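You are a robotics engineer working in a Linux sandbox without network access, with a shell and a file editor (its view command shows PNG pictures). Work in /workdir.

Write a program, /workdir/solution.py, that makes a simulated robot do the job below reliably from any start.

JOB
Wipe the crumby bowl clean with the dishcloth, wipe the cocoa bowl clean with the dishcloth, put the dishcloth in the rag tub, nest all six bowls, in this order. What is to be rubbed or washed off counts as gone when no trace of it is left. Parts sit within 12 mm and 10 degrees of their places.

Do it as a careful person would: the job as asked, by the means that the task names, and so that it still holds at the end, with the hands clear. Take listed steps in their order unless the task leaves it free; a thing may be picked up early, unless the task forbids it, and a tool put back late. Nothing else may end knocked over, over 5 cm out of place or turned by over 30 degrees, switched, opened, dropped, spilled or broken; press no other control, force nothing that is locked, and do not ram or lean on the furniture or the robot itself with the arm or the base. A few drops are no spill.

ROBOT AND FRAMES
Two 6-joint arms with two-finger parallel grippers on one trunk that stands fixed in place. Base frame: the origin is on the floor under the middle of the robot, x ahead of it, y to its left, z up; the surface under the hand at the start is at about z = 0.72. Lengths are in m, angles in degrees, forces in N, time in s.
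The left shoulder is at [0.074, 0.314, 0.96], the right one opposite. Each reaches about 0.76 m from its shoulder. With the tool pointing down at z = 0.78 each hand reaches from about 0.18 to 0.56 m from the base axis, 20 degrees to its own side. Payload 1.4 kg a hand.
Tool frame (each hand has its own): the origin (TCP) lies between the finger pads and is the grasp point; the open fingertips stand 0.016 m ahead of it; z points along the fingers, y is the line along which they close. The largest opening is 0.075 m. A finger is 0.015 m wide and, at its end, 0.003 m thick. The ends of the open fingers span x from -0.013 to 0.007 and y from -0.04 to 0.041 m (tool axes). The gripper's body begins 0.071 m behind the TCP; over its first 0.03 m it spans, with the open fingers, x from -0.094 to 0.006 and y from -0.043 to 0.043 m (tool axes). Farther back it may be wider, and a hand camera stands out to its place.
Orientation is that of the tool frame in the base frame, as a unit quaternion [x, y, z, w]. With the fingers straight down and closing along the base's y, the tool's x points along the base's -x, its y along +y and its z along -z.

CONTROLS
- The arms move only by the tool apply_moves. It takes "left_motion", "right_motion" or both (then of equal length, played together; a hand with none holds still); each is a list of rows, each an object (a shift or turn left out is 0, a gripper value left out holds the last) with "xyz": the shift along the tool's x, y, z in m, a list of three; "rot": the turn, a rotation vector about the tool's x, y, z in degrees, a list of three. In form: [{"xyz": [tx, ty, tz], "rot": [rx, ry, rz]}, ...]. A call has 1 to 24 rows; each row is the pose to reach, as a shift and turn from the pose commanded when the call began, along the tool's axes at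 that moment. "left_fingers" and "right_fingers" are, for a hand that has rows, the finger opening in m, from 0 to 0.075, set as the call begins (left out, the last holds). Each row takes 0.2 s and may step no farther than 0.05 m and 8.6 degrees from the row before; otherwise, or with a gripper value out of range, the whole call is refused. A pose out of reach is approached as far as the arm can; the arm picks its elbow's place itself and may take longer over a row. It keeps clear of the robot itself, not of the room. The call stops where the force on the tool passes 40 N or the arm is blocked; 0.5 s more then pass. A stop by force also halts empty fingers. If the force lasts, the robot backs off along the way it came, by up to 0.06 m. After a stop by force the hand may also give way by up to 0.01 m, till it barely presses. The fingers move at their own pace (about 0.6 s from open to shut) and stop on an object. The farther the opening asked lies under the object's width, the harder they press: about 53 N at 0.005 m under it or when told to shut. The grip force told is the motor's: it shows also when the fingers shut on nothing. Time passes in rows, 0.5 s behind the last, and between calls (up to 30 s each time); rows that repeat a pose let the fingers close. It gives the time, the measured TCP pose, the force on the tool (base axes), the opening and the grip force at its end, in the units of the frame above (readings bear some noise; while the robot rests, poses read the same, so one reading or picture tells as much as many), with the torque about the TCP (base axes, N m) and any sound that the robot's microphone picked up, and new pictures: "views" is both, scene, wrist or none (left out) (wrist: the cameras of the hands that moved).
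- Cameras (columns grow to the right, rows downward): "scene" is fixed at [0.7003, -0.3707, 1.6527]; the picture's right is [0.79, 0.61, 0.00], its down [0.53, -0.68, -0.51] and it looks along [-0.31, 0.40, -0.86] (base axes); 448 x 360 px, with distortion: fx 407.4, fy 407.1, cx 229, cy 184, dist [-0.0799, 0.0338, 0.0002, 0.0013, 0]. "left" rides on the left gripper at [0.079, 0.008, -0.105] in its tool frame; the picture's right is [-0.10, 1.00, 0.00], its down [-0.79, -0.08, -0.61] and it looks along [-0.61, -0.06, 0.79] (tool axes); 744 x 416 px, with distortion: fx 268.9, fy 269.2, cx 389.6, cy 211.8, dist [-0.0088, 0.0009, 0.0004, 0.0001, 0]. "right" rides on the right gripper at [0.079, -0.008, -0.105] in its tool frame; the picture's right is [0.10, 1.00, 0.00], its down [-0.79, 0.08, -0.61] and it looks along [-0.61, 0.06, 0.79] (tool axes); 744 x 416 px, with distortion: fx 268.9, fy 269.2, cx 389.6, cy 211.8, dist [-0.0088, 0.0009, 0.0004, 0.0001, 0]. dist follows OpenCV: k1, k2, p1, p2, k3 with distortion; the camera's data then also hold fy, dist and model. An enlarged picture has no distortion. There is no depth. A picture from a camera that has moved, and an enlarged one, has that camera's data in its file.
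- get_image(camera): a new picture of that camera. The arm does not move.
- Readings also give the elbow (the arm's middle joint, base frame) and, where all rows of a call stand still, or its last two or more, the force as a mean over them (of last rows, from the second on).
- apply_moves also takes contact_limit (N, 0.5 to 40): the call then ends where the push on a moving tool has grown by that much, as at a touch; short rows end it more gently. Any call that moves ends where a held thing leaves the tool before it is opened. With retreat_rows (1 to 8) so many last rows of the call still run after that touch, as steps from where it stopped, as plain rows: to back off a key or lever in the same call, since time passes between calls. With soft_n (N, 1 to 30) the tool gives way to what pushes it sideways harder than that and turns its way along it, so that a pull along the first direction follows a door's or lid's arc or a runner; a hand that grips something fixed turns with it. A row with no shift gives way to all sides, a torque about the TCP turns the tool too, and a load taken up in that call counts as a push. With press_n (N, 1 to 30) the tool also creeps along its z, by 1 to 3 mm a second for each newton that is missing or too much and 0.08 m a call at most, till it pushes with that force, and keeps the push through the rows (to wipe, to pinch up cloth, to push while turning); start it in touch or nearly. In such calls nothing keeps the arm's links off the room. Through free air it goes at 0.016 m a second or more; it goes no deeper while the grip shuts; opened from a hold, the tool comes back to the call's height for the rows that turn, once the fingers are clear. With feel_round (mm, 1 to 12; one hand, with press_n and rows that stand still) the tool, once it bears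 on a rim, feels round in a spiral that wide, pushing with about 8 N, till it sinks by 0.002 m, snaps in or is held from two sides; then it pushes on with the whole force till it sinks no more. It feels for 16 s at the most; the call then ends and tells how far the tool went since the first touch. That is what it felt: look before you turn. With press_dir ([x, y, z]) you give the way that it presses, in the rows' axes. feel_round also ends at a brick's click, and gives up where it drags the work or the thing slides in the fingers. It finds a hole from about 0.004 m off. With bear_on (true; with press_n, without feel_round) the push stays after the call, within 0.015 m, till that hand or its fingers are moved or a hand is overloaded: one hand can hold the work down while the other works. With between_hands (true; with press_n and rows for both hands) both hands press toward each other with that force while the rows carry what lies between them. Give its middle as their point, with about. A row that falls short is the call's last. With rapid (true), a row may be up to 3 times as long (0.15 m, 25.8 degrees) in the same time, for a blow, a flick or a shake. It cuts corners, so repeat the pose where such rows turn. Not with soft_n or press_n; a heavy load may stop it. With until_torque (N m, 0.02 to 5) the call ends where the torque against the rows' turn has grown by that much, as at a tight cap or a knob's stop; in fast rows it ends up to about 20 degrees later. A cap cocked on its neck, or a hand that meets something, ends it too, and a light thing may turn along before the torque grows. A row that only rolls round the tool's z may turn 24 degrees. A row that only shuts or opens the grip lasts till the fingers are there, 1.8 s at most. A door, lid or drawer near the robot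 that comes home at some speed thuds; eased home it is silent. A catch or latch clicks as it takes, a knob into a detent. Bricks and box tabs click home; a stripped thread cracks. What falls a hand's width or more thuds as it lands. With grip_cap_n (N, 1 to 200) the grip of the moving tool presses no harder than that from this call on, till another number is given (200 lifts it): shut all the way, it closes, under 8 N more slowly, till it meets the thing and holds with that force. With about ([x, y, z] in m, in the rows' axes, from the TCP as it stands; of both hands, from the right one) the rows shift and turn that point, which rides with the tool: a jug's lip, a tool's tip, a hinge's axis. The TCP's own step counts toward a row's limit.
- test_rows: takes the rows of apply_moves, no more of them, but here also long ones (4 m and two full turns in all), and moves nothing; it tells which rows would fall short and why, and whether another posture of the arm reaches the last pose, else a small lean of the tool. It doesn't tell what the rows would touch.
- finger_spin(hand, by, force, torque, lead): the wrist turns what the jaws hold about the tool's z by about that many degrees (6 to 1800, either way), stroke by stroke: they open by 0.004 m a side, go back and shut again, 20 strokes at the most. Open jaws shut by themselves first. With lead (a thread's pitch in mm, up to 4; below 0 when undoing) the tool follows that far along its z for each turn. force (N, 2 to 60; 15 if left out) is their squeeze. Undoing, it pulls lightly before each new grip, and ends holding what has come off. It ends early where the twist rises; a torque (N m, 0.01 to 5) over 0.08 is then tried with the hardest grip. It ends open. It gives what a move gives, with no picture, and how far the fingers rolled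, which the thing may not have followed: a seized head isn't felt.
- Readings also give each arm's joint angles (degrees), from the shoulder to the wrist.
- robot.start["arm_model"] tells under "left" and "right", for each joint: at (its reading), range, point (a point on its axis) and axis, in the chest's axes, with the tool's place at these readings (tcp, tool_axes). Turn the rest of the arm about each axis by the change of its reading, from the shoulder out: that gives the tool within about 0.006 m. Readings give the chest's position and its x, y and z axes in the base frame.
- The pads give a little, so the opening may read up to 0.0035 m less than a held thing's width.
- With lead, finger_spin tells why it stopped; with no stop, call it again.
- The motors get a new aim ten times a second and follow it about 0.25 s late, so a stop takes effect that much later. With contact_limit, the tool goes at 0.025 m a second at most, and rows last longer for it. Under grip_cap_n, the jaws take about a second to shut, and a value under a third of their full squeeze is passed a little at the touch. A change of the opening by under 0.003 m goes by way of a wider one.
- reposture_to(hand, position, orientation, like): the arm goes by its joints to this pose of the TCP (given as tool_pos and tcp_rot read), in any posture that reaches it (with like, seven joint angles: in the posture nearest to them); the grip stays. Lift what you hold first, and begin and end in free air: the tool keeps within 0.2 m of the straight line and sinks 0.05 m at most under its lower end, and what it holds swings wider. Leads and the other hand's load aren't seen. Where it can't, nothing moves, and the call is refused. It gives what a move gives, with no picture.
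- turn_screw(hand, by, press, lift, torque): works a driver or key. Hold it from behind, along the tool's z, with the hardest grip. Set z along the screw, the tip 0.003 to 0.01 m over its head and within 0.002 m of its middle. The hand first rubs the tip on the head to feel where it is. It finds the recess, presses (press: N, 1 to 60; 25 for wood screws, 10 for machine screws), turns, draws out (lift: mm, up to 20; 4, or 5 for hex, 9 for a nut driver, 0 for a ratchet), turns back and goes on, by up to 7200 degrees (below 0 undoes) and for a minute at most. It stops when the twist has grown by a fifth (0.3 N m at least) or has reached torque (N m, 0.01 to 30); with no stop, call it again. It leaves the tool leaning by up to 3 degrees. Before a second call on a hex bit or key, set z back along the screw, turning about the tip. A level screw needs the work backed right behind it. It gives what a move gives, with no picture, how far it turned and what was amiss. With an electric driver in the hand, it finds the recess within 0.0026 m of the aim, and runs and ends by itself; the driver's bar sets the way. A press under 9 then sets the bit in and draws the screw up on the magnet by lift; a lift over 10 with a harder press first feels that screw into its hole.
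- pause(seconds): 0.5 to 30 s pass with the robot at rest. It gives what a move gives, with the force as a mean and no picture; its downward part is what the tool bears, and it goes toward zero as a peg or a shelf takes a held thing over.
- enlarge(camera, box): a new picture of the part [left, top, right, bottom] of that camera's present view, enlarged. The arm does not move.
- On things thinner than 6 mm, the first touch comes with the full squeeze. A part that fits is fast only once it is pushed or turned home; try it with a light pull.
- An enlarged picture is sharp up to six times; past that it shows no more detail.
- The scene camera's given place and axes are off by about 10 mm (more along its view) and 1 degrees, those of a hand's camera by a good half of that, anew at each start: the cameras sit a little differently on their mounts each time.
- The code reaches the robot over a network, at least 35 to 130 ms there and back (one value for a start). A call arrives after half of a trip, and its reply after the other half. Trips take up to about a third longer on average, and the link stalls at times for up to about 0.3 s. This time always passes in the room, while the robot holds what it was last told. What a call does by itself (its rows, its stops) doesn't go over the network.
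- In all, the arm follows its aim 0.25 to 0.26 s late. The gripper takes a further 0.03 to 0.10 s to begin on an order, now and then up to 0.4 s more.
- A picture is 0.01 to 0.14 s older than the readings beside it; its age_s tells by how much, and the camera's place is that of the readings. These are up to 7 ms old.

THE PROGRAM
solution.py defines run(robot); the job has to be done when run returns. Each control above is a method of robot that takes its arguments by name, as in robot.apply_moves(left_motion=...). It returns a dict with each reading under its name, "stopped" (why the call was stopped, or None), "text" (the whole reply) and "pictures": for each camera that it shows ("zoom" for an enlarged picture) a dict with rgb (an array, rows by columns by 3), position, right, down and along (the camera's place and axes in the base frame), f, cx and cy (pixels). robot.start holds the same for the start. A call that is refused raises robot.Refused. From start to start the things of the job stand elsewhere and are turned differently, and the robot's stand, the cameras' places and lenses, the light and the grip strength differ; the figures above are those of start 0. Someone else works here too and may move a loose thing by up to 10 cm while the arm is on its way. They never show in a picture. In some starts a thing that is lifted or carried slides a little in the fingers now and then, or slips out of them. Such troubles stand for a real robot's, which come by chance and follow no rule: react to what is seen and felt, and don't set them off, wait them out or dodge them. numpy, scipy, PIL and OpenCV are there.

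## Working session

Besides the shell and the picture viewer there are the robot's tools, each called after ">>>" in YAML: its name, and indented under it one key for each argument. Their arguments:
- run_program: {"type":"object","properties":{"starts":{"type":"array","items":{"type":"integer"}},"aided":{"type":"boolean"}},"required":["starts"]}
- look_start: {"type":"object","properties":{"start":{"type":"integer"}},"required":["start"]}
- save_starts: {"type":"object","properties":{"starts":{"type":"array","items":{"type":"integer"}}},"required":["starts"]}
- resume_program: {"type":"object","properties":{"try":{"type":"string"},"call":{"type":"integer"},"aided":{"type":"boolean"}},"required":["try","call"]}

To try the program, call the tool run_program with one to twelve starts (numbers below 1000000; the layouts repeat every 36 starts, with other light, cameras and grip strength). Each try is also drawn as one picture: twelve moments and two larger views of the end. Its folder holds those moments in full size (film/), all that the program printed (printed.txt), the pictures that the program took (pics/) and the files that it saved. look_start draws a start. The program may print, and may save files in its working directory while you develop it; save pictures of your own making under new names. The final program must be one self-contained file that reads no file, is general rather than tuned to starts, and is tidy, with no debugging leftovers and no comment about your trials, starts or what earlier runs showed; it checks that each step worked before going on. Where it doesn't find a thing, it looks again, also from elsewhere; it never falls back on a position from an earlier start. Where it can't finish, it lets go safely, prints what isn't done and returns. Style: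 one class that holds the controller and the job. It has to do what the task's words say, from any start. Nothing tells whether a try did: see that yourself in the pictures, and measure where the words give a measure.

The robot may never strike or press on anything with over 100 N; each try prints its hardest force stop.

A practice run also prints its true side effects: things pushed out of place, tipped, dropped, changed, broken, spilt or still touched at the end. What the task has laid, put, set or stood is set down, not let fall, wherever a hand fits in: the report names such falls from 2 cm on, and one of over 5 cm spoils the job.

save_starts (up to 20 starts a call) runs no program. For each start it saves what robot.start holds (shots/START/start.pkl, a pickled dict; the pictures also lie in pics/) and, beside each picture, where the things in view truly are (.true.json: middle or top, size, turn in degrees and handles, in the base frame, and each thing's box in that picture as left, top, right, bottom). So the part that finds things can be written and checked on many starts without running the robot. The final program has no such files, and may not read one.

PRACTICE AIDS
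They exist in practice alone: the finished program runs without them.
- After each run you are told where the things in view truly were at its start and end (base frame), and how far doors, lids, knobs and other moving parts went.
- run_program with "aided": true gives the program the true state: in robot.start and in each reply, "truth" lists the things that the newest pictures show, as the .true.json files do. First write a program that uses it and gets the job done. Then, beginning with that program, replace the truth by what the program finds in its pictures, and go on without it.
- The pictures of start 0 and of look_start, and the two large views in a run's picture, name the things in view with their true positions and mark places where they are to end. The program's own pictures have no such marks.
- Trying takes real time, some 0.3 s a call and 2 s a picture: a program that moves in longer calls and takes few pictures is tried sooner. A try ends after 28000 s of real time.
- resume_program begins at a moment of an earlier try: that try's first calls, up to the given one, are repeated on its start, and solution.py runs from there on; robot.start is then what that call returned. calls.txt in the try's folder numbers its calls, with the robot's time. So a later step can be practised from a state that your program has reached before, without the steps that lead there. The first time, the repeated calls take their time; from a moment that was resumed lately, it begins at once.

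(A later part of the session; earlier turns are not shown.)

```bash
cd /workdir; sed -n 420,934p src/3_job.py
```

```text
                cost = self.strain(hand, poses, 0.005, inside=name)
                if cost < 10:
                    cost += 4 * lean + 0.3 * np.linalg.norm(turn_vector(now.T @ poses[-1][1]))
                    options.append((cost, (yaw, lean)))
        return min(options)[1] if options else None

    @staticmethod
    def stroke_radius(name):
        return RADIUS[name] * FLOOR_SHARE - 0.021

    def wipe(self, name):
        """Rubs the bowl's floor in circles till a close look shows no trace."""
        hand, stances, traces, rounds = self.wiper, [], np.zeros((0, 3)), 0

        def hover():
            stances.append(self.wipe_stance(hand, name))
            return stances[-1] and self.wipe_pose(hand, name, stances[-1], np.zeros(3), 0.11)

        for _ in range(9):
            self.keep_cloth(hand)
            if self.hover_and_sight(hand, name, hover) is None:
                self.put_aside(hand)
                self.bring_within_reach(name)
                continue
            if not self.holds(hand) or not self.rub(hand, name, stances[-1], traces):
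                continue
            traces = self.traces_in(hand, name)
            rounds += 1
            if not len(traces):
                return
            if rounds == 4:
                break
        print(f"The {name} may still show traces.")

    def rub(self, hand, name, stance, traces):
        """One round of wiping from the hover; false if it was not done."""
        middle = np.zeros(3)
        self.go(hand, self.wipe_pose(hand, name, stance, middle, 0.062))
        expected = self.place[name]
        fit = self.sight(self.look(hand), name)
        if fit is None or apart(fit.centre, expected) > 0.02 or not self.holds(hand):
            self.go(hand, self.wipe_pose(hand, name, stance, middle, 0.11))
            return False
        self.go(hand, self.wipe_pose(hand, name, stance, middle, 0.008), 0.02)
        radius = self.stroke_radius(name)
        bias = np.clip(traces.mean(axis=0) * 0.25, -0.008, 0.008) if len(traces) else middle
        done = self.press(hand, 5, [self.pose(hand)] * 4)
        for sense in (1, -1)[:WIPE_CALLS]:
            if done and self.holds(hand):
                lift = self.pose(hand)[0][2] - self.wipe_pose(hand, name, stance, middle, 0.0)[0][2]
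                path = [self.wipe_pose(hand, name, stance, min(1.0, row / 4, (24 - row) / 5)
                                       * (bias + radius * heading(sense * row * 0.7)), lift) for row in range(1, 25)]
                done = self.press(hand, 5, path)
        self.cloth_moved(hand)
        self.go(hand, self.wipe_pose(hand, name, stance, middle, 0.11))
        return done

    def traces_in(self, hand, name):
        """Where a close look finds specks on the bowl's floor, from beside the cloth."""
        for attempt in range(4):
            if attempt < 2:
                position, rotation = self.pose(hand)
                poses = [(self.place[name] + UP * (TABLE + 0.15) + side * 0.085 * unit(level(rotation[:, 1]))
                          - 0.02 * level(rotation[:, 0]), rotation) for side in ((-1, 1), (1, -1))[attempt]]
                costs = [self.strain(hand, [pose], 0.005) + 100 * (attempt and apart(pose[0], position) < 0.05)
                         for pose in poses]
                if min(costs) >= 10:
                    continue
                watcher, pose = hand, poses[int(np.argmin(costs))]
            else:
                watcher = OTHER[hand] if attempt == 2 else hand
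                pose = self.outlook(watcher, self.place[name] + UP * TABLE, 0.28)
                if self.strain(watcher, [pose], 0.075) >= 10:
                    continue
            self.travel(watcher, pose)
            view = self.look(watcher)
            fit = self.sight(view, name)
            if fit is None:
                continue
            floor = fit.centre - UP * HEIGHT[name] + ring(16) * (RADIUS[name] * FLOOR_SHARE + 0.008)
            pixels = project(view, tilted(floor, fit.tilt, view.pivot))
            size = view.rgb.shape[1::-1]
            box = np.r_[pixels.min(0).clip(0, size), pixels.max(0).clip(0, size)].astype(int)
            if min(box[2:] - box[:2]) < 30:
                continue
            picture = self.robot.enlarge(camera=watcher, box=box.tolist())["pictures"]["zoom"]
            close = self.view_of(watcher, (picture, self.pose(watcher), self.opening(watcher)))
            traces, share = find_traces(close, name, fit)
            if len(traces) or share > 0.95:
                return traces
        return np.zeros((1, 3))

    def tub_poses(self, hand):
        """Poses over and in the tub, the latter as deep as the hand fits."""
        place, now = self.place[TUB], self.pose(hand)[1]
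        outward, options = unit(level(place - SHOULDER[hand])), []
        for yaw in np.arctan2(outward[1], outward[0]) + np.radians(np.arange(-105, 106, 15)):
            for lean in np.radians((0, 10, 18, 26, 32, 38, 44)):
                rotation = pointing_down(yaw, lean, outward)
                for lift in (0.02, 0.032, 0.044, 0.056):
                    low = place + UP * (TABLE + lift) - FINGERTIP * rotation[:, 2], rotation
                    high = shifted(low, UP * (0.135 - lift) - outward * 0.015 * lean)
                    cost = self.strain(hand, [low, high], 0.028, inside=TUB)
                    cost += 2 * lean + 50 * lift + 0.3 * np.linalg.norm(turn_vector(now.T @ rotation))
                    options.append((cost, len(options), high, low))
        cost, _, high, low = min(options)
        if cost > 16:
            raise RuntimeError("the rag tub is out of reach")
        return high, low

    def stow_cloth(self):
        """Lowers the cloth onto the tub's floor and checks that all of it is inside."""
        hand = self.wiper
        for _ in range(4):
            if not self.holds(hand):
                if self.cloth_in_tub(hand):
                    return
                self.pick_cloth(hand)
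            self.hover_and_sight(hand, TUB, lambda: self.tub_poses(hand)[0])
            if not self.holds(hand):
                continue
            high, low = self.tub_poses(hand)
            self.move(hand, line(self.pose(hand), high) + line(high, low, 0.02))
            self.cloth_moved(hand)
            self.let_go(hand, 0.028)
            self.go(hand, high, 0.03)
            if self.cloth_in_tub(hand):
                return
        raise RuntimeError("the dishcloth does not lie in the rag tub")

    def let_go(self, hand, opening):
        self.grip(hand, opening)
        self.holding[hand] = None

    def cloth_in_tub(self, hand):
        for distance in (0.22, 0.28):
            self.travel(hand, self.outlook(hand, self.place[TUB] + UP * rim_height(TUB), distance), 0.075)
            view = self.look(hand)
            fit = self.sight(view, TUB)
            if fit is not None:
                mouth = np.zeros_like(view.clear)
                cv2.fillConvexPoly(mouth, project(view, fit.rim).astype(np.int32), 1)
                red = cloth_mask(view)
                around = cv2.dilate(mouth, np.ones((61, 61))) - cv2.dilate(mouth, np.ones((5, 5)))
                inside, outside = (red * mouth).sum(), (red * around).sum()
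                if inside > 0.04 * mouth.sum():
                    self.note(CLOTH, fit.centre)
                    return outside < 0.01 * mouth.sum()
        return False

    # ------------------------------------------------------------ the bowls

    def free_spots(self, name, movable=()):
        """Spots among the things where this one could stand, each with the movable things in its way."""
        hull = ConvexHull(self.table_corners).equations
        low, high = np.min(self.table_corners, axis=0), np.max(self.table_corners, axis=0)
        spots = []
        for x in np.arange(max(low[0], PLATFORM_FRONT + 0.06), high[0], 0.01):
            for y in np.arange(low[1], high[1], 0.01):
                spot = np.array([x, y, 0.0])
                blockers = [other for other, place in self.place.items()
                            if other != name and apart(spot, place) < RADIUS[name] + RADIUS[other] + 0.018]
                if (hull @ [x, y, 1] < 0).all() and all(other in movable for other in blockers):
                    spots.append((spot, blockers))
        return spots

    def bring_within_reach(self, name):
        """If the wiping hand cannot get at the bowl, moves it closer, and first what stands in the way."""
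        for _ in range(5):
            here = self.known(name)
            stretch = apart(here, SHOULDER[self.wiper])
            if stretch > 0.56:
                self.look_round(name)
                here = self.place[name]
            if apart(here, SHOULDER[self.wiper]) < 0.605 and self.wipe_stance(self.wiper, name):
                return
            spots = [(apart(spot, here) + 0.15 * len(blockers), spot, blockers)
                     for spot, blockers in self.free_spots(name, BOWLS[2:])
                     if 0.28 < apart(spot, SHOULDER[self.wiper]) < 0.585 and spot[0] > 0.27 and apart(spot, here) > 0.02]
            if not spots:
                break
            _, spot, blockers = min(spots, key=lambda option: option[0])
            if not blockers:
                self.transfer(name, spot)
                continue
            other = blockers[0]
            room = [aside for aside, _ in self.free_spots(other)
                    if apart(aside, spot) > RADIUS[name] + RADIUS[other] + 0.035
                    and min(apart(aside, shoulder) for shoulder in SHOULDER.values()) < 0.58]
            if not room:
                break
            self.transfer(other, min(room, key=lambda aside: apart(aside, self.place[other])
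                                     - 4 * min(0.035, self.elbow_room(other, aside))))
        raise RuntimeError(f"the {name} cannot be brought within reach of the cloth")

    def elbow_room(self, name, spot):
        return min(apart(spot, place) - RADIUS[name] - RADIUS[other]
                   for other, place in self.place.items() if other != name)

    def look_round(self, name):
        """Takes the places of a bowl and its neighbours from one picture."""
        for _ in range(3):
            hand = min(SHOULDER, key=lambda hand: apart(self.place[name], SHOULDER[hand]))
            inward = unit(level(SHOULDER[self.wiper] - self.place[name]))
            self.travel(hand, self.outlook(hand, self.place[name] + 0.05 * inward + UP * TABLE, 0.38))
            view = self.look(hand)
            if self.sight(view, name):
                for other in VESSELS:
                    if other != name and other in self.place and apart(self.place[other], self.place[name]) < 0.3:
                        self.sight(view, other, spans=(0.03,))
                return
            self.search(name)

    def plan_grip(self, name, centre, goal, hands=tuple(SHOULDER)):
        """The hand, azimuth, side and lean for a grip on the rim that also suits the goal."""
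        azimuths, options = np.radians(np.arange(0, 360, 15)), []
        neighbours = self.nest if apart(centre, self.place[CRUMBY]) < 0.05 else ()
        at_goal = self.nest if apart(goal, self.place[CRUMBY]) < 0.03 else ()
        for hand in hands:
            if max(apart(SHOULDER[hand], centre), apart(SHOULDER[hand], goal)) > 0.82:
                continue
            for side in (1, -1):
                ends = []
                for azimuth in azimuths:
                    pose = rim_grip(name, goal + UP * rim_height(name), azimuth, side, FLARE[name])
                    ends.append((self.strain(hand, [pose, shifted(pose, 0.085 * UP)], 0.014, ignore=(name, *at_goal)),
                                 posture(hand, pose).angles[5]))
                for extra in np.radians((0, 7, 14, 20)):
                    for azimuth in azimuths:
                        pose = rim_grip(name, centre, azimuth, side, FLARE[name] + extra)
                        cost = self.strain(hand, [pose, shifted(pose, 0.085 * UP), self.grip_hover(pose)],
                                           self.grip_opening(name), ignore=(name, *neighbours)) + 9 * extra
                        roll = posture(hand, pose).angles[5]
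                        cost += min(end + 0.25 * abs(roll - end_roll) for end, end_roll in ends)
                        options.append((cost + 0.5 * apart(SHOULDER[hand], centre), hand, azimuth, side,
                                        FLARE[name] + extra))
        if not options or min(options)[0] > 12:
            raise RuntimeError(f"the {name} is out of reach")
        return min(options)[1:]

    @staticmethod
    def grip_opening(name):
        return 0.032 if name == TINY else 0.038

    @staticmethod
    def grip_hover(pose):
        return shifted(backed(pose, 0.05), 0.05 * UP)

    def pick_bowl(self, name, goal):
        """Takes the bowl by its rim; gives the hand, or None if the grip has to be tried again."""
        centre = self.known(name) + UP * rim_height(name)
        hand, azimuth, side, lean = self.plan_grip(name, centre, goal)
        grip = rim_grip(name, centre, azimuth, side, lean)
        self.travel(hand, self.grip_hover(grip), self.grip_opening(name))
        for stage in (0.035, 0.0, None):
            fit = self.sight(self.look(hand), name, (0.03, 0.13) if stage else (0.015,))
            if fit is None or apart(fit.centre, centre) > (0.04 if stage else 0.014):
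                self.go(hand, self.grip_hover(grip))
                if stage:
                    fit or self.relocate(hand, name)
                return None
            centre = fit.centre
            position, rotation = rim_grip(name, centre, azimuth, side, lean)
            grip = position, turn([*fit.tilt, 0.0]).T @ rotation
            if stage is not None:
                self.go(hand, backed(grip, stage), 0.025 if stage else 0.012)
            elif np.linalg.norm(position - self.pose(hand)[0]) > 0.003:
                self.go(hand, (position, self.pose(hand)[1]))
        self.grip(hand, 0.0)
        self.holding[hand] = name
        position, rotation = rim_grip(name, np.zeros(3), azimuth, side, FLARE[name])
        self.in_hand = -rotation.T @ position, rotation[2]
        self.go(hand, shifted(self.pose(hand), 0.025 * UP), 0.01)
        if self.holds(hand) and self.sight_held(hand, self.look(hand), 0.02):
            return hand
        self.put_aside(hand)
        return None

    def relocate(self, hand, name):
        """Looks again, from above and then from everywhere, for a bowl that is not where it was."""
        self.travel(hand, self.outlook(hand, self.place[name] + UP * rim_height(name), 0.3))
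        if not self.sight(self.look(hand), name):
            self.search(name)

    def sight_held(self, hand, view, span):
        """Measures how the bowl sits in the fingers, and hides it in the view; false if not seen."""
        name, (position, rotation) = self.holding[hand], self.pose(hand)
        tilt = righting(rotation @ self.in_hand[1])
        near = position + turn(tilt) @ rotation @ self.in_hand[0]
        fit = find_rims(view, lone_rim(name), near, span, (0.004, 0.07), tilt[:2], count=3)[0]
        centre = fit.rim.mean(axis=0)
        seen = fit.score > 0.45 and abs(np.linalg.norm(centre - position) - RADIUS[name]) < 0.012
        if seen:
            self.in_hand = rotation.T @ (centre - position), rotation.T @ fit.normal
        body = [ring(24) * RADIUS[name] * share - UP * HEIGHT[name] * depth
                for share, depth in ((1.0, 0.0), (0.82, 0.55), (FLOOR_SHARE + 0.04, 1.0))]
        axes = turn(righting(rotation @ self.in_hand[1]))
        hide(view, position + rotation @ self.in_hand[0] + np.vstack(body) @ axes, margin=3)
        return seen

    def holding_pose(self, rotation, centre):
        """The pose nearest this rotation that holds the bowl level with its rim's centre here."""
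        rotation = turn(righting(rotation @ self.in_hand[1])) @ rotation
        return centre - rotation @ self.in_hand[0], rotation

    def carrying_height(self, name, start, end):
        """The rim's height at which a held bowl just clears what stands along this way."""
        way = [start + (end - start) * t for t in np.linspace(0, 1, 12)]
        beneath = [HEIGHT[other] for other, place in self.place.items() if other != name
                   and min(apart(point, place) for point in way) < RADIUS[name] + RADIUS[other] + 0.008]
        return rim_height(name) + max(beneath, default=0.0) + 0.02

    def carry(self, hand, goal, among):
        """Carries the held bowl, no higher than needed, to above the goal; false if it did not get there."""
        name, start = self.holding[hand], self.pose(hand)
        here = start[0] + start[1] @ self.in_hand[0]
        height = UP * self.carrying_height(name, here, goal)
        lifted = level(here) + height
        lifted[0] = max(lifted[0], min(PLATFORM_FRONT + RADIUS[name] + 0.02, lifted[0] + 0.025))
        first = lifted - start[1] @ self.in_hand[0], start[1]
        upright, options = righting(start[1] @ self.in_hand[1]), []
        for yaw in np.radians(np.arange(-195, 196, 15)):
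            count = int(max(apart(here, goal) / 0.03, abs(yaw) / 0.11, np.linalg.norm(upright) / 0.06)) + 2
            shares = np.arange(1, count + 1) / count
            rotations = [turn(UP * yaw * t) @ turn(upright * t) @ start[1] for t in shares]
            path = [(lifted + (goal + height - lifted) * t - rotation @ self.in_hand[0], rotation)
                    for t, rotation in zip(shares, rotations)]
            seat = self.holding_pose(rotations[-1], goal + UP * rim_height(name))
            cost = (1.5 * self.strain(hand, [seat, path[-1], backed(seat, 0.05)], 0.014, ignore=among)
                    + 0.5 * self.strain(hand, path[::2], 0.006, ignore=among) + 0.2 * abs(yaw))
            options.append((cost, yaw, path))
        return self.move(hand, line(start, first, 0.02) + min(options)[2])

    def transfer(self, name, spot=None):
        """Moves a bowl to a spot on the table or, without one, into the nest; true if it was set down."""
        goal = self.place[CRUMBY] if spot is None else spot
        hand = self.pick_bowl(name, goal)
        if hand is None:
            return False
        for _ in range(4):
            goal = self.place[CRUMBY] if spot is None else spot
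            arrived = self.carry(hand, goal, self.nest if spot is None else ())
            self.place[name] = level(self.pose(hand)[0] + self.pose(hand)[1] @ self.in_hand[0])
            if not self.holds(hand):
                self.go(hand, shifted(self.pose(hand), 0.04 * UP))
                return False
            if arrived and spot is not None:
                self.set_down(hand, self.holding_pose(self.pose(hand)[1], spot + UP * rim_height(name)))
                return True
            if arrived and self.seat(hand):
                return True
        self.put_aside(hand)
        return False

    def find_nest_beside(self, hand):
        """With a bowl held over the nest, steps aside till it no longer hides the nest; a fit or None."""
        name, start = self.holding[hand], self.pose(hand)
        here, inward = start[0] + start[1] @ self.in_hand[0], unit(level(start[1] @ self.in_hand[0]))
        tries = []
        for shift in (0.0, 0.025, 0.05, 0.075, 0.1):
            for rise in (0.0, 0.04, 0.08):
                lift = max(rise, self.carrying_height(name, here, here + inward * shift) - here[2])
                pose = shifted(start, inward * shift + UP * lift)
                hidden = max(0.0, RADIUS[name] - shift - rise * np.tan(FLARE[name]))
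                tries.append((self.strain(hand, [pose], 0.006) + 40 * hidden + 12 * rise + 4 * shift, len(tries), pose))
        poses = [min(tries)[2]] + [shifted(start, 0.05 * UP + 0.1 * turn(UP * angle) @ inward)
                                   for angle in (np.pi / 2, np.pi, -np.pi / 2)]
        for pose in poses:
            if self.strain(hand, [pose], 0.006) < 10:
                high = shifted(self.pose(hand), UP * min(0.02, max(0.0, pose[0][2] - self.pose(hand)[0][2])))
                self.move(hand, line(self.pose(hand), high) + line(high, pose, 0.03))
                if not self.holds(hand):
                    break
                view = self.look(hand)
                self.sight_held(hand, view, 0.01)
                fit = self.sight_nest(view)
                if fit:
                    return fit
        return None

    def seat_pose(self, hand, nest):
        """The pose that sets the held bowl in the middle of the innermost one."""
        name, inner = self.holding[hand], level(list(self.nest.values())[-1])
        centre = nest.centre + inner - unit(inner) * min(0.002, np.linalg.norm(inner)) + self.nest_depth(name)
        error = turn([*nest.tilt, 0.0])
        position, rotation = self.holding_pose(error @ self.pose(hand)[1], centre)
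        return position, error.T @ rotation

    @staticmethod
    def nest_depth(name):
        return UP * (HEIGHT[name] - HEIGHT[CRUMBY] + BOWLS.index(name) * SHEET)

    def seat(self, hand):
        """Lowers the held bowl into the nest, steering by the rims; false if the nest is not below it."""
        expected = self.place[CRUMBY]
        first = nest = self.find_nest_beside(hand)
        if nest is None or apart(nest.centre, expected) > 0.025:
            return False
        hover = HEIGHT[self.holding[hand]] + 0.02
        for gap in (hover, 0.028, 0.012):
            seat = self.seat_pose(hand, nest)
            now, above = self.pose(hand), shifted(seat, UP * gap)
            over = shifted(above, UP * max(0.0, now[0][2] - above[0][2]) * (gap == hover))
            arrived = self.move(hand, line(now, over, 0.03 if gap == hover else 0.012) + line(over, above, 0.02))
            if not self.holds(hand):
                return False
            view = self.look(hand)
            self.sight_held(hand, view, 0.006)
            guess = np.r_[nest.centre, nest.tilt]
            fit = fit_rims(view, self.nest_rims(), guess, guess, np.array([0.004, 0.004, 0.002, 0.008, 0.008]),
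                           view.pivot, 0.005)
            if not arrived or (fit.seen > 0.15 and fit.score < 0.5 * min(0.5, fit.seen / 0.6)):
                self.go(hand, shifted(seat, UP * hover), 0.02)
                return False
            if fit.seen > 0.2 and apart(fit.centre, first.centre) < 0.009:
                nest = fit
        self.set_down(hand, self.seat_pose(hand, nest))
        return True

    def set_down(self, hand, seat):
        """Lowers the held bowl till it bears, opens just enough and draws out along its wall."""
        name = self.holding[hand]
        self.go(hand, shifted(seat, 0.004 * UP), 0.01)
        for _ in range(6):
            before = self.pose(hand)
            aim = np.r_[seat[0][:2], before[0][2] - 0.004]
            self.go(hand, (aim, seat[1]), 0.003, touching=True)
            if before[0][2] - self.pose(hand)[0][2] < 0.002 and before[0][2] < seat[0][2] + 0.008:
                break
        rest = self.pose(hand)
        self.place[name] = level(rest[0] + rest[1] @ self.in_hand[0])
        self.let_go(hand, self.opening(hand) + 0.009)
        self.lead[hand] = np.clip(self.lead[hand], -self.lag[hand], self.lag[hand])
        clear = backed((rest[0], self.pose(hand)[1]), 0.026)
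        for _ in range(3):
            if self.move(hand, line(self.pose(hand), clear, 0.006) + line(clear, shifted(clear, 0.04 * UP), 0.02)):
                break

    def put_aside(self, hand):
        """Sets what the hand holds on the nearest free spot of the table."""
        name = self.holding[hand]
        if not self.holds(hand):
            self.go(hand, shifted(self.pose(hand), 0.05 * UP))
            return
        position, rotation = self.pose(hand)
        here = level(position if name == CLOTH else position + rotation @ self.in_hand[0])
        spots = [spot for spot, _ in self.free_spots(name) if 0.22 < apart(spot, SHOULDER[hand]) < 0.5]
        if self.elbow_room(name, here) > -0.004 and (name != CLOTH or not spots):
            spots = [here]
        spot = min(spots, key=lambda spot: apart(spot, here), default=here)
        if name == CLOTH:
            rotation = self.pinch_rotation(hand, spot, 0.0, None)
            self.travel(hand, (spot + UP * (TABLE + 0.15), rotation))
            self.go(hand, (spot + UP * (TABLE + 0.028), rotation), 0.03)
            self.let_go(hand, 0.05)
            self.go(hand, (spot + UP * (TABLE + 0.13), rotation))
            self.note(CLOTH, spot)
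        else:
            if apart(spot, here) > 0.005:
                self.carry(hand, spot, ())
            self.set_down(hand, self.holding_pose(self.pose(hand)[1], spot + UP * rim_height(name)))

    def check_nest(self, hand, names):
        """Looks into the nest from above and takes in those of these bowls that sit level in it."""
        for attempt in range(3):
            self.travel(hand, self.outlook(hand, self.place[CRUMBY] + UP * rim_height(CRUMBY), 0.26 + 0.02 * attempt),
                        0.075)
            view = self.look(hand)
            found = self.read_nest(view, names)
            self.nest = found or self.nest
            if found is None:
                self.search(CRUMBY)
            elif attempt or len(found) == len(names):
                break
        for name in self.nest:
            self.place[name] = self.place[CRUMBY]

    def read_nest(self, view, names):
        """Offsets of the nested rims from the outermost inwards, as far as each sits level in the last."""
        for span in (0.03, 0.13):
            readings = []
            for outer in find_rims(view, lone_rim(CRUMBY), self.place[CRUMBY] + UP * rim_height(CRUMBY), span):
                if outer.score < 0.45 or outer.seen < 0.5:
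                    continue
                offsets, last, worth = {CRUMBY: np.zeros(3)}, np.zeros(3), outer.score
                for name in names[1:]:
                    near = outer.centre + level(last) + self.nest_depth(name)
                    fit = find_rims(view, lone_rim(name), near, 0.009, (0.002, 0.008), outer.tilt, count=2)[0]
                    if fit.score < 0.45 or apart(fit.centre, near) > 0.0125:
                        break
                    offsets[name] = last = level(fit.centre - outer.centre) + self.nest_depth(name)
                    worth += fit.score
                readings.append((worth, len(readings), outer, offsets))
            if readings:
                _, _, outer, offsets = max(readings)
                self.note(CRUMBY, outer.centre)
                return offsets
        return None

    def nest_bowls(self):
        for _ in range(14):
            if len(self.nest) == len(BOWLS):
                return
            name = BOWLS[len(self.nest)]
            if self.transfer(name) or apart(self.place[name], self.place[CRUMBY]) < RADIUS[CRUMBY]:
                hand = min(SHOULDER, key=lambda hand: apart(self.pose(hand)[0], self.place[CRUMBY]))
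                self.check_nest(hand, BOWLS[:len(self.nest) + 1])
        raise RuntimeError(f"the {name} does not sit in the nest")


WIPE_CALLS = 2


def run(robot):
    BowlJob(robot).run()
```

```bash
cd /workdir; cat dev/foot.py; cat dev/x_nest.py; cat dev/build.sh; cat dev/rl.py; ls runs/009_start0
```

```text
# ======== dev footer
import pickle as _pk, time as _tm, traceback as _tb
_dbg = open('dbg.txt', 'w', buffering=1)
def _fmt(v):
    if isinstance(v, SimpleNamespace):
        if hasattr(v, 'score'): return f"fit{np.round(v.centre*1000,1).tolist()} tilt{np.round(np.degrees(v.tilt),1).tolist()} s{v.score:.2f} v{v.seen:.2f}"
        if hasattr(v, 'area'): return f"cloth{np.round(v.centre[:2],3)} a{v.area:.4f} w{v.whole:.2f}"
        return 'view'
    if isinstance(v, np.ndarray): return str(np.round(v, 3).tolist()) if v.size <= 6 else f'arr{len(v)}'
    if isinstance(v, dict): return '{' + '; '.join(f'{k[:6]}:{_fmt(x)}' for k, x in v.items()) + '}'
    if isinstance(v, (tuple, list)): return '(' + ', '.join(_fmt(x) for x in v[:6]) + ')'
    if isinstance(v, (float, np.floating)): return f'{v:.3f}'
    return str(v)[:40]
class _Rec:
    def __init__(s, robot):
        s._r = robot; s.start = robot.start; s.Refused = robot.Refused; s.n = 0; s.truth = {}; s.t = 0
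        s.f = open('log.pkl', 'wb') if getattr(robot, 'replay', False) is not True else None
        s._put('start', {}, robot.start)
    def _put(s, name, k, r):
        for t in r.get('truth') or []:
            if 'centre' in t and (('bowl' in t['name']) or 'tub' in t['name'] or 'cloth' in t['name']):
                key = CLOTH if 'cloth' in t['name'] else min(VESSELS, key=lambda n: abs(2 * RADIUS[n] - t['size'][0]))
                s.truth[key] = t
        s.t = r.get('time', s.t)
        if s.f:
            r = dict(r); r['pictures'] = {c: dict(p, rgb=None) for c, p in (r.get('pictures') or {}).items()}
            _pk.dump((name, k, r), s.f); s.f.flush()
    def __getattr__(s, name):
        def call(**k):
            r = getattr(s._r, name)(**k); s.n += 1; s._put(name, k, r)
            odd = r.get('stopped') or [f'{a}: {b}' for a, b in r.items() if 'out of reach' in a]
            if odd: print(s.n, '!!', str(odd)[:230], file=_dbg)
            for a, b in r.items():
                if 'sound' in a or 'heard' in a: print(s.n, 'SOUND', a, b, file=_dbg)
            return r
        return call
def _trace(name):
    f = getattr(BowlJob, name)
    def g(self, *a, **k):
        rb = self.robot; n0 = rb.n
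        r = f(self, *a, **k); extra = ''
        if _SPY and name in ('let_go', 'set_down'): rb.get_image(camera='scene')
        nm = next((x for x in a if isinstance(x, str) and x in RADIUS), None)
        if name == 'sight' and r is not None and nm in rb.truth:
            extra = f"err{np.round((r.centre - rb.truth[nm]['centre'] - UP * (HEIGHT[nm] / 2 - BEAD)) * 1000, 1).tolist()}"
        if name in ('read_nest', 'set_down', 'let_go') and CRUMBY in rb.truth:
            c = np.array(rb.truth[CRUMBY]['centre'])
            extra = f'TRUE {c[:2].tolist()} ' + ' '.join(f"{np.round((np.array(rb.truth[b]['centre']) - c) * 1000).astype(int).tolist()}t{rb.truth[b]['tilt']}" for b in BOWLS[1:] if b in rb.truth and apart(rb.truth[b]['centre'], c) < .06)
        shown = _fmt(r)
        if name == 'read_nest' and r: shown = ' '.join(f"{np.round(x[:2] * 1000).astype(int).tolist()}" for n, x in r.items() if n != CRUMBY)
        if name in ('sight_nest', 'seat_pose') and (r is not None) and CRUMBY in rb.truth:
            ft = r if name == 'sight_nest' else a[1]; shown = _fmt(ft); extra = f"err{np.round((ft.centre - rb.truth[CRUMBY]['centre'] - UP * (HEIGHT[CRUMBY] / 2 - BEAD)) * 1000, 1).tolist()}"
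        if name == 'sight_held': extra = f"c{np.round(self.in_hand[0] * 1000, 1).tolist()} flare {np.degrees(np.arcsin(abs(self.in_hand[1][1]))):.1f} pitch {np.degrees(np.arcsin(self.in_hand[1][0])):.1f} w{self.opening(a[0])}"
        if name == 'move': shown = f"{r} err{np.round((self.pose(a[0])[0] - a[1][-1][0]) * 1000, 1).tolist()} z{self.pose(a[0])[0][2]} w{self.opening(a[0])}"; a = a[:1]
        if name == 'press': shown = f"{r} {self.pose(a[0])[0].tolist()} F{self.reading[a[0] + '_force']} w{self.opening(a[0])}"; a = a[:2]
        if name == 'survey': extra = ' '.join(f"{n[:3]}{np.round((p - rb.truth[n]['centre'])[:2] * 1000).astype(int).tolist() if n in rb.truth else np.round(p[:2], 3).tolist()}" for n, p in self.place.items())
        if name == 'check_nest': extra = 'lag ' + ' '.join(str(np.round(np.degrees(x), 2).tolist()) for x in self.lag.values())
        if name == 'calibrate': extra = _fmt(self.mount[a[0]] * 1000)
        print(f"{n0}-{rb.n} t{rb.t:.0f} {name}", *[_fmt(x) for x in a if isinstance(x, (str, float, int))], '->', shown, extra, file=_dbg)
        return r
    setattr(BowlJob, name, g)
for _n in _TRACED: _trace(_n)
def run(robot):
    try: (_EXPERIMENT or BowlJob.run)(BowlJob(_Rec(robot)))
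    except Exception: _tb.print_exc(file=_dbg); raise
    print('cpu', round(_tm.process_time()), file=_dbg)
def _nest(job):
    try:
        job.survey(VESSELS + (CLOTH,))
        job.nest_bowls()
    except (RuntimeError, job.robot.Refused) as trouble:
        print('STOP', trouble)
    job.clear_hands()
_EXPERIMENT = _nest
_SPY = True
#!/bin/bash
# build.sh            clean solution ; build.sh dev [experiment.py]  with logging footer
cd /workdir; cat src/1_geo.py src/2_vis.py src/3_job.py > ${OUT:-solution.py}
if [ "$1" = dev ]; then
 { echo; echo "_EXPERIMENT = None; _SPY = False"; echo "_TRACED = [n for n in 'survey calibrate sight sight_nest sight_held move press pick_cloth wipe_stance rub traces_in cloth_in_tub plan_grip pick_bowl carry seat set_down transfer check_nest put_aside search relocate bring_within_reach read_nest seat_pose let_go sight_loose'.split() if hasattr(BowlJob, n)]"
 [ -n "$2" ] && cat $2; cat dev/foot.py; } >> ${OUT:-solution.py}
fi
python -m py_compile ${OUT:-solution.py}
import pickle,glob,json,cv2,numpy as np,sys,os,importlib.util
def load(d):
    L=[]
    files=sorted(f for f in glob.glob(f'runs/{d}/pics/*.png') if '/000_' not in f)
    if not os.path.exists(f'runs/{d}/log.pkl'):
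        L=[('start',{},{})]
        for line in open(f'runs/{d}/calls.txt'):
            n=line.split()[3]; r={}
            if n in ('get_image','enlarge'):
                f=files.pop(0); r={'pictures':{f[:-4].split('_')[-1]:dict(json.load(open(f[:-3]+'json')),file=f)}}
            L.append((n,{},r))
        return L
    with open(f'runs/{d}/log.pkl','rb') as f:
        while True:
            try: L.append(pickle.load(f))
            except Exception: break
    for n,k,r in L:
        for c,p in r['pictures'].items(): p['file']=f'runs/{d}/pics/000_{c}.png' if n=='start' else files.pop(0) if files else None
    return L
def pic(r,c=None):
    c=c or next(iter(r['pictures'])); p=r['pictures'][c]; return dict(p,rgb=cv2.imread(p['file'])[...,::-1].copy())
def sol():
    os.system('OUT=/tmp/clean.py dev/build.sh')
    spec=importlib.util.spec_from_file_location('S','/tmp/clean.py'); S=importlib.util.module_from_spec(spec); spec.loader.exec_module(S); return S
def mosaic(ims,out,ncol=2,w=744):
    ims=[cv2.resize(i,(w,int(i.shape[0]*w/i.shape[1])),interpolation=cv2.INTER_AREA) for i in ims]; h=max(i.shape[0] for i in ims)
    M=np.zeros((h*((len(ims)+ncol-1)//ncol),w*ncol,3),np.uint8)
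    for k,i in enumerate(ims): M[k//ncol*h:k//ncol*h+i.shape[0],k%ncol*w:k%ncol*w+w]=i
    cv2.imwrite(out,M[...,::-1])
def label(im,t):
    im=np.ascontiguousarray(im); cv2.putText(im,str(t),(5,22),0,0.7,(255,255,0),2); return im
if __name__=='__main__':
    L=load(sys.argv[1]); ns=list(map(int,sys.argv[3:])); nc=int(sys.argv[2])
    mosaic([label((255*(pic(L[n][2])['rgb']/255)**0.75).astype(np.uint8),n) for n in ns],'dev/a.png',nc,744 if nc<3 else 1500//nc)
calls.txt
dbg.txt
film
film.png
log.pkl
pics
printed.txt
solution.py
```

```bash
cd /workdir; grep -v " move " runs/009_start0/dbg.txt | cut -c1-230 | head -150
```

```text
5-5 t7 calibrate right -> None [84.037, -13.13, -107.92]
10-10 t22 calibrate left -> None [75.079, 2.766, -93.825]
0-10 t22 survey -> True dis[9, -3] cru[1, -2] coc[11, -6] rag[-2, -5] tin[-7, -3] lar[-2, 7] med[-12, 2] sma[-11, -6]
10-10 t22 plan_grip cocoa bowl -> (right, 4.712, -1, 0.524) 
13-13 t38 sight cocoa bowl -> fit[323.4, -65.4, 768.3] tilt[-2.9, 1.8] s0.77 v0.77 err[3.4, 1.6, -3.7]
15-15 t39 sight cocoa bowl -> fit[323.1, -65.3, 772.6] tilt[-2.1, 1.0] s0.80 v0.80 err[3.1, 1.7, 0.6]
17-17 t41 sight cocoa bowl -> fit[322.1, -64.4, 772.7] tilt[-2.0, 1.2] s0.76 v0.76 err[2.1, 2.6, 0.7]
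20-20 t44 sight_held right 0.020 -> True c[-3.4, 79.8, 51.0] flare 32.1 pitch -2.0 w0.0073
10-20 t44 pick_bowl cocoa bowl -> right 
20-21 t48 carry right -> True 
23-23 t49 sight_held right 0.010 -> True c[-2.9, 80.5, 55.6] flare 31.9 pitch -2.5 w0.0073
23-23 t49 sight_nest -> fit[464.8, 153.5, 776.8] tilt[-0.1, 1.9] s0.57 v0.31 err[1.8, 13.5, -0.7]
23-23 t49 seat_pose right -> fit[464.8, 153.5, 776.8] tilt[-0.1, 1.9] s0.57 v0.31 err[1.8, 13.5, -0.7]
25-25 t51 sight_held right 0.006 -> True c[-3.0, 79.9, 54.2] flare 32.1 pitch -2.7 w0.0073
25-25 t51 seat_pose right -> fit[468.4, 150.3, 779.6] tilt[-0.1, 1.8] s0.63 v0.25 err[5.4, 10.3, 2.1]
27-27 t53 sight_held right 0.006 -> True c[-3.4, 79.6, 53.8] flare 32.4 pitch -2.7 w0.0073
27-27 t53 seat_pose right -> fit[468.4, 150.3, 779.6] tilt[-0.1, 1.8] s0.63 v0.25 err[5.4, 10.3, 2.1]
29-29 t54 sight_held right 0.006 -> True c[-4.9, 80.4, 55.9] flare 32.0 pitch -2.4 w0.0073
29-29 t54 seat_pose right -> fit[468.4, 150.3, 779.6] tilt[-0.1, 1.8] s0.63 v0.25 err[5.4, 10.3, 2.1]
32-34 t59 let_go right 0.016 -> None TRUE [0.463, 0.14] [2, 2, 2]t2
29-36 t61 set_down right -> None TRUE [0.462, 0.136] [1, 4, -1]t0
21-36 t61 seat right -> True 
10-36 t61 transfer cocoa bowl -> True 
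38-38 t64 read_nest -> [-1, 0] TRUE [0.462, 0.136] [1, 4, -1]t0
36-38 t64 check_nest right -> None lag [0.2, 0.69, 0.49, 0.63, 0.51, 0.42] [0.21, 0.59, 0.52, 0.37, 0.56, 0.39]
38-38 t64 plan_grip large prep bowl -> (left, 4.451, -1, 0.489) 
41-41 t70 sight large prep bowl -> fit[328.7, 384.8, 770.2] tilt[-0.7, -0.4] s0.87 v0.78 err[-1.3, 0.8, 2.2]
43-43 t71 sight large prep bowl -> fit[328.1, 384.5, 769.4] tilt[-0.6, -0.3] s0.84 v0.69 err[-1.9, 0.5, 1.4]
45-45 t73 sight large prep bowl -> fit[328.0, 385.8, 768.7] tilt[-0.4, -0.4] s0.81 v0.67 err[-2.0, 1.8, 0.7]
48-48 t76 sight_held left 0.020 -> False c[-0.0, 68.4, 37.6] flare 28.0 pitch -0.0 w0.0056
51-53 t81 let_go left 0.015 -> None TRUE [0.462, 0.136] [1, 4, -1]t0
48-55 t83 set_down left -> None TRUE [0.462, 0.136] [1, 4, -1]t0
48-55 t83 put_aside left -> None 
38-55 t83 pick_bowl large prep bowl -> None 
38-55 t83 transfer large prep bowl -> False 
55-55 t83 plan_grip large prep bowl -> (left, 4.451, -1, 0.489) 
57-57 t85 sight large prep bowl -> fit[326.6, 383.3, 769.8] tilt[-1.1, -0.5] s0.93 v0.76 err[-1.4, 0.3, 1.8]
59-59 t87 sight large prep bowl -> fit[326.8, 384.8, 769.6] tilt[-0.5, -0.5] s0.88 v0.69 err[-1.2, 1.8, 1.6]
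61-61 t88 sight large prep bowl -> fit[326.8, 384.7, 768.1] tilt[-0.6, -0.3] s0.83 v0.68 err[-1.2, 1.7, 0.1]
64-64 t91 sight_held left 0.020 -> False c[-0.0, 68.4, 37.6] flare 28.0 pitch -0.0 w0.0058
67-69 t96 let_go left 0.015 -> None TRUE [0.462, 0.136] [1, 4, -1]t0
64-71 t98 set_down left -> None TRUE [0.462, 0.136] [1, 4, -1]t0
64-71 t98 put_aside left -> None 
55-71 t98 pick_bowl large prep bowl -> None 
55-71 t98 transfer large prep bowl -> False 
71-71 t98 plan_grip large prep bowl -> (left, 4.451, -1, 0.489) 
73-73 t100 sight large prep bowl -> fit[326.5, 385.3, 770.1] tilt[-0.9, -0.5] s0.89 v0.76 err[-1.5, 0.3, 2.1]
75-75 t102 sight large prep bowl -> fit[326.3, 386.7, 769.1] tilt[-0.6, -0.4] s0.86 v0.68 err[-1.7, 1.7, 1.1]
77-77 t103 sight large prep bowl -> fit[326.3, 386.8, 769.0] tilt[-0.3, -0.6] s0.83 v0.67 err[-1.7, 1.8, 1.0]
80-80 t106 sight_held left 0.020 -> False c[-0.0, 68.4, 37.6] flare 28.0 pitch -0.0 w0.0058
83-85 t111 let_go left 0.015 -> None TRUE [0.462, 0.136] [1, 4, -1]t0
80-87 t114 set_down left -> None TRUE [0.462, 0.136] [1, 4, -1]t0
80-87 t114 put_aside left -> None 
71-87 t114 pick_bowl large prep bowl -> None 
71-87 t114 transfer large prep bowl -> False 
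87-87 t114 plan_grip large prep bowl -> (left, 4.451, -1, 0.489) 
89-89 t115 sight large prep bowl -> fit[326.5, 384.8, 770.1] tilt[-0.9, -0.4] s0.90 v0.75 err[-1.5, 0.8, 2.1]
91-91 t117 sight large prep bowl -> fit[326.6, 386.0, 768.9] tilt[-0.6, -0.4] s0.85 v0.68 err[-1.4, 2.0, 0.9]
93-93 t119 sight large prep bowl -> fit[327.1, 385.6, 767.6] tilt[-0.6, -0.6] s0.82 v0.67 err[-0.9, 1.6, -0.4]
96-96 t122 sight_held left 0.020 -> False c[-0.0, 68.4, 37.6] flare 28.0 pitch -0.0 w0.0054
99-101 t127 let_go left 0.015 -> None TRUE [0.462, 0.136] [1, 4, -1]t0
96-103 t129 set_down left -> None TRUE [0.462, 0.136] [1, 4, -1]t0
96-103 t129 put_aside left -> None 
87-103 t129 pick_bowl large prep bowl -> None 
87-103 t129 transfer large prep bowl -> False 
103-103 t129 plan_grip large prep bowl -> (left, 4.451, -1, 0.489) 
105-105 t131 sight large prep bowl -> fit[327.1, 383.1, 769.0] tilt[-1.4, -0.8] s0.91 v0.78 err[-0.9, -0.9, 1.0]
107-107 t133 sight large prep bowl -> fit[326.4, 385.8, 768.8] tilt[-0.6, -0.2] s0.83 v0.66 err[-1.6, 1.8, 0.8]
109-109 t134 sight large prep bowl -> fit[326.7, 385.2, 769.2] tilt[-0.2, -0.5] s0.83 v0.66 err[-1.3, 1.2, 1.2]
112-112 t137 sight_held left 0.020 -> False c[-0.0, 68.4, 37.6] flare 28.0 pitch -0.0 w0.0056
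116-118 t143 let_go left 0.015 -> None TRUE [0.462, 0.136] [1, 4, -1]t0
112-120 t146 set_down left -> None TRUE [0.462, 0.136] [1, 4, -1]t0
112-120 t146 put_aside left -> None 
103-120 t146 pick_bowl large prep bowl -> None 
103-120 t146 transfer large prep bowl -> False 
120-120 t146 plan_grip large prep bowl -> (left, 4.451, -1, 0.489) 
122-122 t147 sight large prep bowl -> fit[327.4, 383.7, 770.3] tilt[-0.7, -0.4] s0.91 v0.77 err[-2.6, 0.7, 2.3]
124-124 t149 sight large prep bowl -> fit[327.9, 384.8, 769.5] tilt[-0.5, -0.4] s0.87 v0.69 err[-2.1, 1.8, 1.5]
126-126 t150 sight large prep bowl -> fit[328.1, 384.5, 768.4] tilt[-0.4, -0.4] s0.82 v0.68 err[-1.9, 1.5, 0.4]
129-129 t153 sight_held left 0.020 -> False c[-0.0, 68.4, 37.6] flare 28.0 pitch -0.0 w0.0054
132-134 t158 let_go left 0.015 -> None TRUE [0.462, 0.136] [1, 4, -1]t0
129-136 t160 set_down left -> None TRUE [0.462, 0.136] [1, 4, -1]t0
129-136 t160 put_aside left -> None 
120-136 t160 pick_bowl large prep bowl -> None 
120-136 t160 transfer large prep bowl -> False 
136-136 t160 plan_grip large prep bowl -> (left, 4.451, -1, 0.489) 
138-138 t162 sight large prep bowl -> fit[328.3, 384.2, 770.0] tilt[-0.9, -0.4] s0.90 v0.78 err[-1.7, 0.2, 2.0]
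140-140 t164 sight large prep bowl -> fit[328.8, 385.7, 769.6] tilt[-0.5, -0.3] s0.89 v0.67 err[-1.2, 1.7, 1.6]
142-142 t165 sight large prep bowl -> fit[328.8, 385.9, 768.6] tilt[-0.4, -0.4] s0.83 v0.66 err[-1.2, 1.9, 0.6]
145-145 t168 sight_held left 0.020 -> False c[-0.0, 68.4, 37.6] flare 28.0 pitch -0.0 w0.0054
148-150 t173 let_go left 0.015 -> None TRUE [0.462, 0.136] [1, 4, -1]t0
145-152 t175 set_down left -> None TRUE [0.462, 0.136] [1, 4, -1]t0
145-152 t175 put_aside left -> None 
136-152 t175 pick_bowl large prep bowl -> None 
136-152 t175 transfer large prep bowl -> False 
152-152 t175 plan_grip large prep bowl -> (left, 4.451, -1, 0.489) 
154-154 t177 sight large prep bowl -> fit[329.6, 383.4, 770.1] tilt[-0.8, -0.5] s0.92 v0.76 err[-1.4, 0.4, 2.1]
156-156 t178 sight large prep bowl -> fit[329.8, 384.6, 768.9] tilt[-0.7, -0.3] s0.84 v0.69 err[-1.2, 1.6, 0.9]
158-158 t180 sight large prep bowl -> fit[329.4, 384.3, 769.0] tilt[-0.2, -0.6] s0.85 v0.66 err[-1.6, 1.3, 1.0]
161-161 t183 sight_held left 0.020 -> False c[-0.0, 68.4, 37.6] flare 28.0 pitch -0.0 w0.0057
164-166 t188 let_go left 0.015 -> None TRUE [0.462, 0.136] [1, 4, -1]t0
161-168 t190 set_down left -> None TRUE [0.462, 0.136] [1, 4, -1]t0
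161-168 t190 put_aside left -> None 
152-168 t190 pick_bowl large prep bowl -> None 
152-168 t190 transfer large prep bowl -> False 
168-168 t190 plan_grip large prep bowl -> (left, 4.451, -1, 0.489) 
170-170 t192 sight large prep bowl -> fit[328.2, 385.1, 770.8] tilt[-0.7, -0.5] s0.94 v0.78 err[-1.8, 0.1, 2.8]
172-172 t194 sight large prep bowl -> fit[328.9, 386.4, 768.4] tilt[-0.7, -0.3] s0.82 v0.68 err[-1.1, 1.4, 0.4]
174-174 t195 sight large prep bowl -> fit[328.2, 386.3, 769.0] tilt[-0.3, -0.4] s0.81 v0.66 err[-1.8, 1.3, 1.0]
177-177 t198 sight_held left 0.020 -> False c[-0.0, 68.4, 37.6] flare 28.0 pitch -0.0 w0.0055
180-182 t203 let_go left 0.014 -> None TRUE [0.462, 0.136] [1, 4, -1]t0
177-184 t206 set_down left -> None TRUE [0.462, 0.136] [1, 4, -1]t0
177-184 t206 put_aside left -> None 
168-184 t206 pick_bowl large prep bowl -> None 
168-184 t206 transfer large prep bowl -> False 
184-184 t206 plan_grip large prep bowl -> (left, 4.451, -1, 0.489) 
186-186 t207 sight large prep bowl -> fit[327.9, 384.2, 770.5] tilt[-0.8, -0.4] s0.91 v0.78 err[-2.1, 0.2, 2.5]
188-188 t209 sight large prep bowl -> fit[328.6, 384.9, 769.4] tilt[-0.6, -0.4] s0.86 v0.68 err[-1.4, 0.9, 1.4]
190-190 t210 sight large prep bowl -> fit[328.4, 385.3, 768.6] tilt[-0.5, -0.4] s0.84 v0.67 err[-1.6, 1.3, 0.6]
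193-193 t213 sight_held left 0.020 -> False c[-0.0, 68.4, 37.6] flare 28.0 pitch -0.0 w0.0055
196-198 t218 let_go left 0.015 -> None TRUE [0.462, 0.136] [1, 4, -1]t0
193-200 t221 set_down left -> None TRUE [0.462, 0.136] [1, 4, -1]t0
193-200 t221 put_aside left -> None 
184-200 t221 pick_bowl large prep bowl -> None 
184-200 t221 transfer large prep bowl -> False 
200-200 t221 plan_grip large prep bowl -> (left, 4.451, -1, 0.489) 
202-202 t222 sight large prep bowl -> fit[328.4, 383.7, 770.6] tilt[-0.8, -0.6] s0.91 v0.77 err[-1.6, 0.7, 2.6]
204-204 t224 sight large prep bowl -> fit[329.0, 384.6, 769.1] tilt[-0.6, -0.4] s0.87 v0.68 err[-1.0, 1.6, 1.1]
206-206 t226 sight large prep bowl -> fit[328.9, 384.4, 768.5] tilt[-0.3, -0.4] s0.82 v0.64 err[-1.1, 1.4, 0.5]
209-209 t228 sight_held left 0.020 -> False c[-0.0, 68.4, 37.6] flare 28.0 pitch -0.0 w0.0057
212-214 t233 let_go left 0.015 -> None TRUE [0.462, 0.136] [1, 4, -1]t0
209-216 t236 set_down left -> None TRUE [0.462, 0.136] [1, 4, -1]t0
209-216 t236 put_aside left -> None 
200-216 t236 pick_bowl large prep bowl -> None 
200-216 t236 transfer large prep bowl -> False 
216-216 t236 plan_grip large prep bowl -> (left, 4.451, -1, 0.489) 
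218-218 t237 sight large prep bowl -> fit[330.4, 384.5, 770.0] tilt[-0.8, -0.4] s0.92 v0.77 err[-2.6, 0.5, 2.0]
220-220 t239 sight large prep bowl -> fit[331.2, 385.9, 769.2] tilt[-0.4, -0.3] s0.86 v0.68 err[-1.8, 1.9, 1.2]
222-222 t240 sight large prep bowl -> fit[330.3, 385.8, 768.1] tilt[-0.5, -0.5] s0.80 v0.67 err[-2.7, 1.8, 0.1]
225-225 t243 sight_held left 0.020 -> True c[-2.5, 66.3, 45.9] flare 33.5 pitch 0.8 w0.0058
216-225 t243 pick_bowl large prep bowl -> left 
225-226 t247 carry left -> True 
228-228 t249 sight_held left 0.010 -> True c[-3.4, 65.7, 46.0] flare 33.9 pitch 0.7 w0.0058
228-228 t249 sight_nest -> fit[470.7, 143.6, 778.5] tilt[0.7, -1.8] s0.72 v0.48 err[8.7, 7.6, 1.0]
228-228 t249 seat_pose left -> fit[470.7, 143.6, 778.5] tilt[0.7, -1.8] s0.72 v0.48 err[8.7, 7.6, 1.0]
230-230 t251 sight_held left 0.006 -> True c[-2.9, 64.9, 44.4] flare 34.2 pitch 0.2 w0.0058
230-230 t251 seat_pose left -> fit[465.6, 142.9, 779.6] tilt[0.6, -1.9] s0.57 v0.23 err[3.6, 6.9, 2.1]
232-232 t253 sight_held left 0.006 -> True c[-3.2, 65.1, 44.6] flare 34.4 pitch 0.6 w0.0058
232-232 t253 seat_pose left -> fit[465.6, 142.9, 779.6] tilt[0.6, -1.9] s0.57 v0.23 err[3.6, 6.9, 2.1]
234-234 t255 sight_held left 0.006 -> True c[-2.7, 64.9, 45.1] flare 34.6 pitch 0.5 w0.0058
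```

```bash
cd /workdir; grep -v " move \| seat_pose\| let_go" runs/009_start0/dbg.txt | cut -c1-230 | sed -n 132,200p; python dev/rl.py 009_start0 2 48 225 23 228
```

```text
234-240 t261 set_down left -> None TRUE [0.462, 0.136] [-1, 1, -1]t0 [2, 4, -1]t0
226-240 t261 seat left -> True 
216-240 t261 transfer large prep bowl -> True 
242-242 t264 read_nest -> [-2, 2] [1, 5] TRUE [0.462, 0.136] [-1, 1, -1]t0 [2, 4, -1]t0
240-242 t264 check_nest left -> None lag [0.17, 0.81, 0.54, 0.75, 0.45, 0.4] [0.18, 0.59, 0.51, 0.37, 0.56, 0.33]
242-242 t264 plan_grip medium prep bowl -> (left, 2.356, 1, 0.436) 
245-245 t271 sight medium prep bowl -> fit[531.5, 394.8, 758.9] tilt[0.6, -0.1] s0.79 v0.93 err[2.5, 1.8, -5.1]
247-247 t273 sight medium prep bowl -> fit[533.8, 392.3, 760.4] tilt[0.7, -1.1] s0.65 v0.84 err[4.8, -0.7, -3.6]
249-249 t274 sight medium prep bowl -> fit[533.6, 391.7, 760.5] tilt[0.3, -1.3] s0.64 v0.83 err[4.6, -1.3, -3.5]
252-252 t277 sight_held left 0.020 -> True c[-3.4, -58.8, 27.3] flare 22.8 pitch -4.8 w0.0054
242-252 t277 pick_bowl medium prep bowl -> left 
252-253 t281 carry left -> True 
255-255 t282 sight_held left 0.010 -> True c[-3.1, -61.3, 32.0] flare 23.6 pitch -4.0 w0.0054
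255-255 t282 sight_nest -> fit[466.2, 134.0, 775.6] tilt[-0.0, -2.1] s0.83 v0.40 err[4.2, -2.0, -1.9]
257-257 t284 sight_held left 0.006 -> True c[-3.8, -61.9, 34.1] flare 24.1 pitch -3.7 w0.0054
259-259 t286 sight_held left 0.006 -> True c[-2.1, -60.8, 32.3] flare 25.3 pitch -4.4 w0.0053
261-261 t288 sight_held left 0.006 -> True c[-2.1, -60.7, 32.9] flare 25.5 pitch -4.6 w0.0053
261-267 t294 set_down left -> None TRUE [0.462, 0.136] [-1, 1, -1]t0 [-1, 4, -1]t0 [2, 1, -1]t0
253-267 t294 seat left -> True 
242-267 t294 transfer medium prep bowl -> True 
269-269 t296 read_nest -> [-4, 0] [-4, 2] [-3, 1] TRUE [0.462, 0.136] [-1, 1, -1]t0 [-1, 4, -1]t0 [2, 1, -1]t0
267-269 t296 check_nest left -> None lag [0.15, 0.8, 0.52, 0.66, 0.45, 0.42] [0.18, 0.59, 0.51, 0.37, 0.56, 0.33]
cpu 60
```

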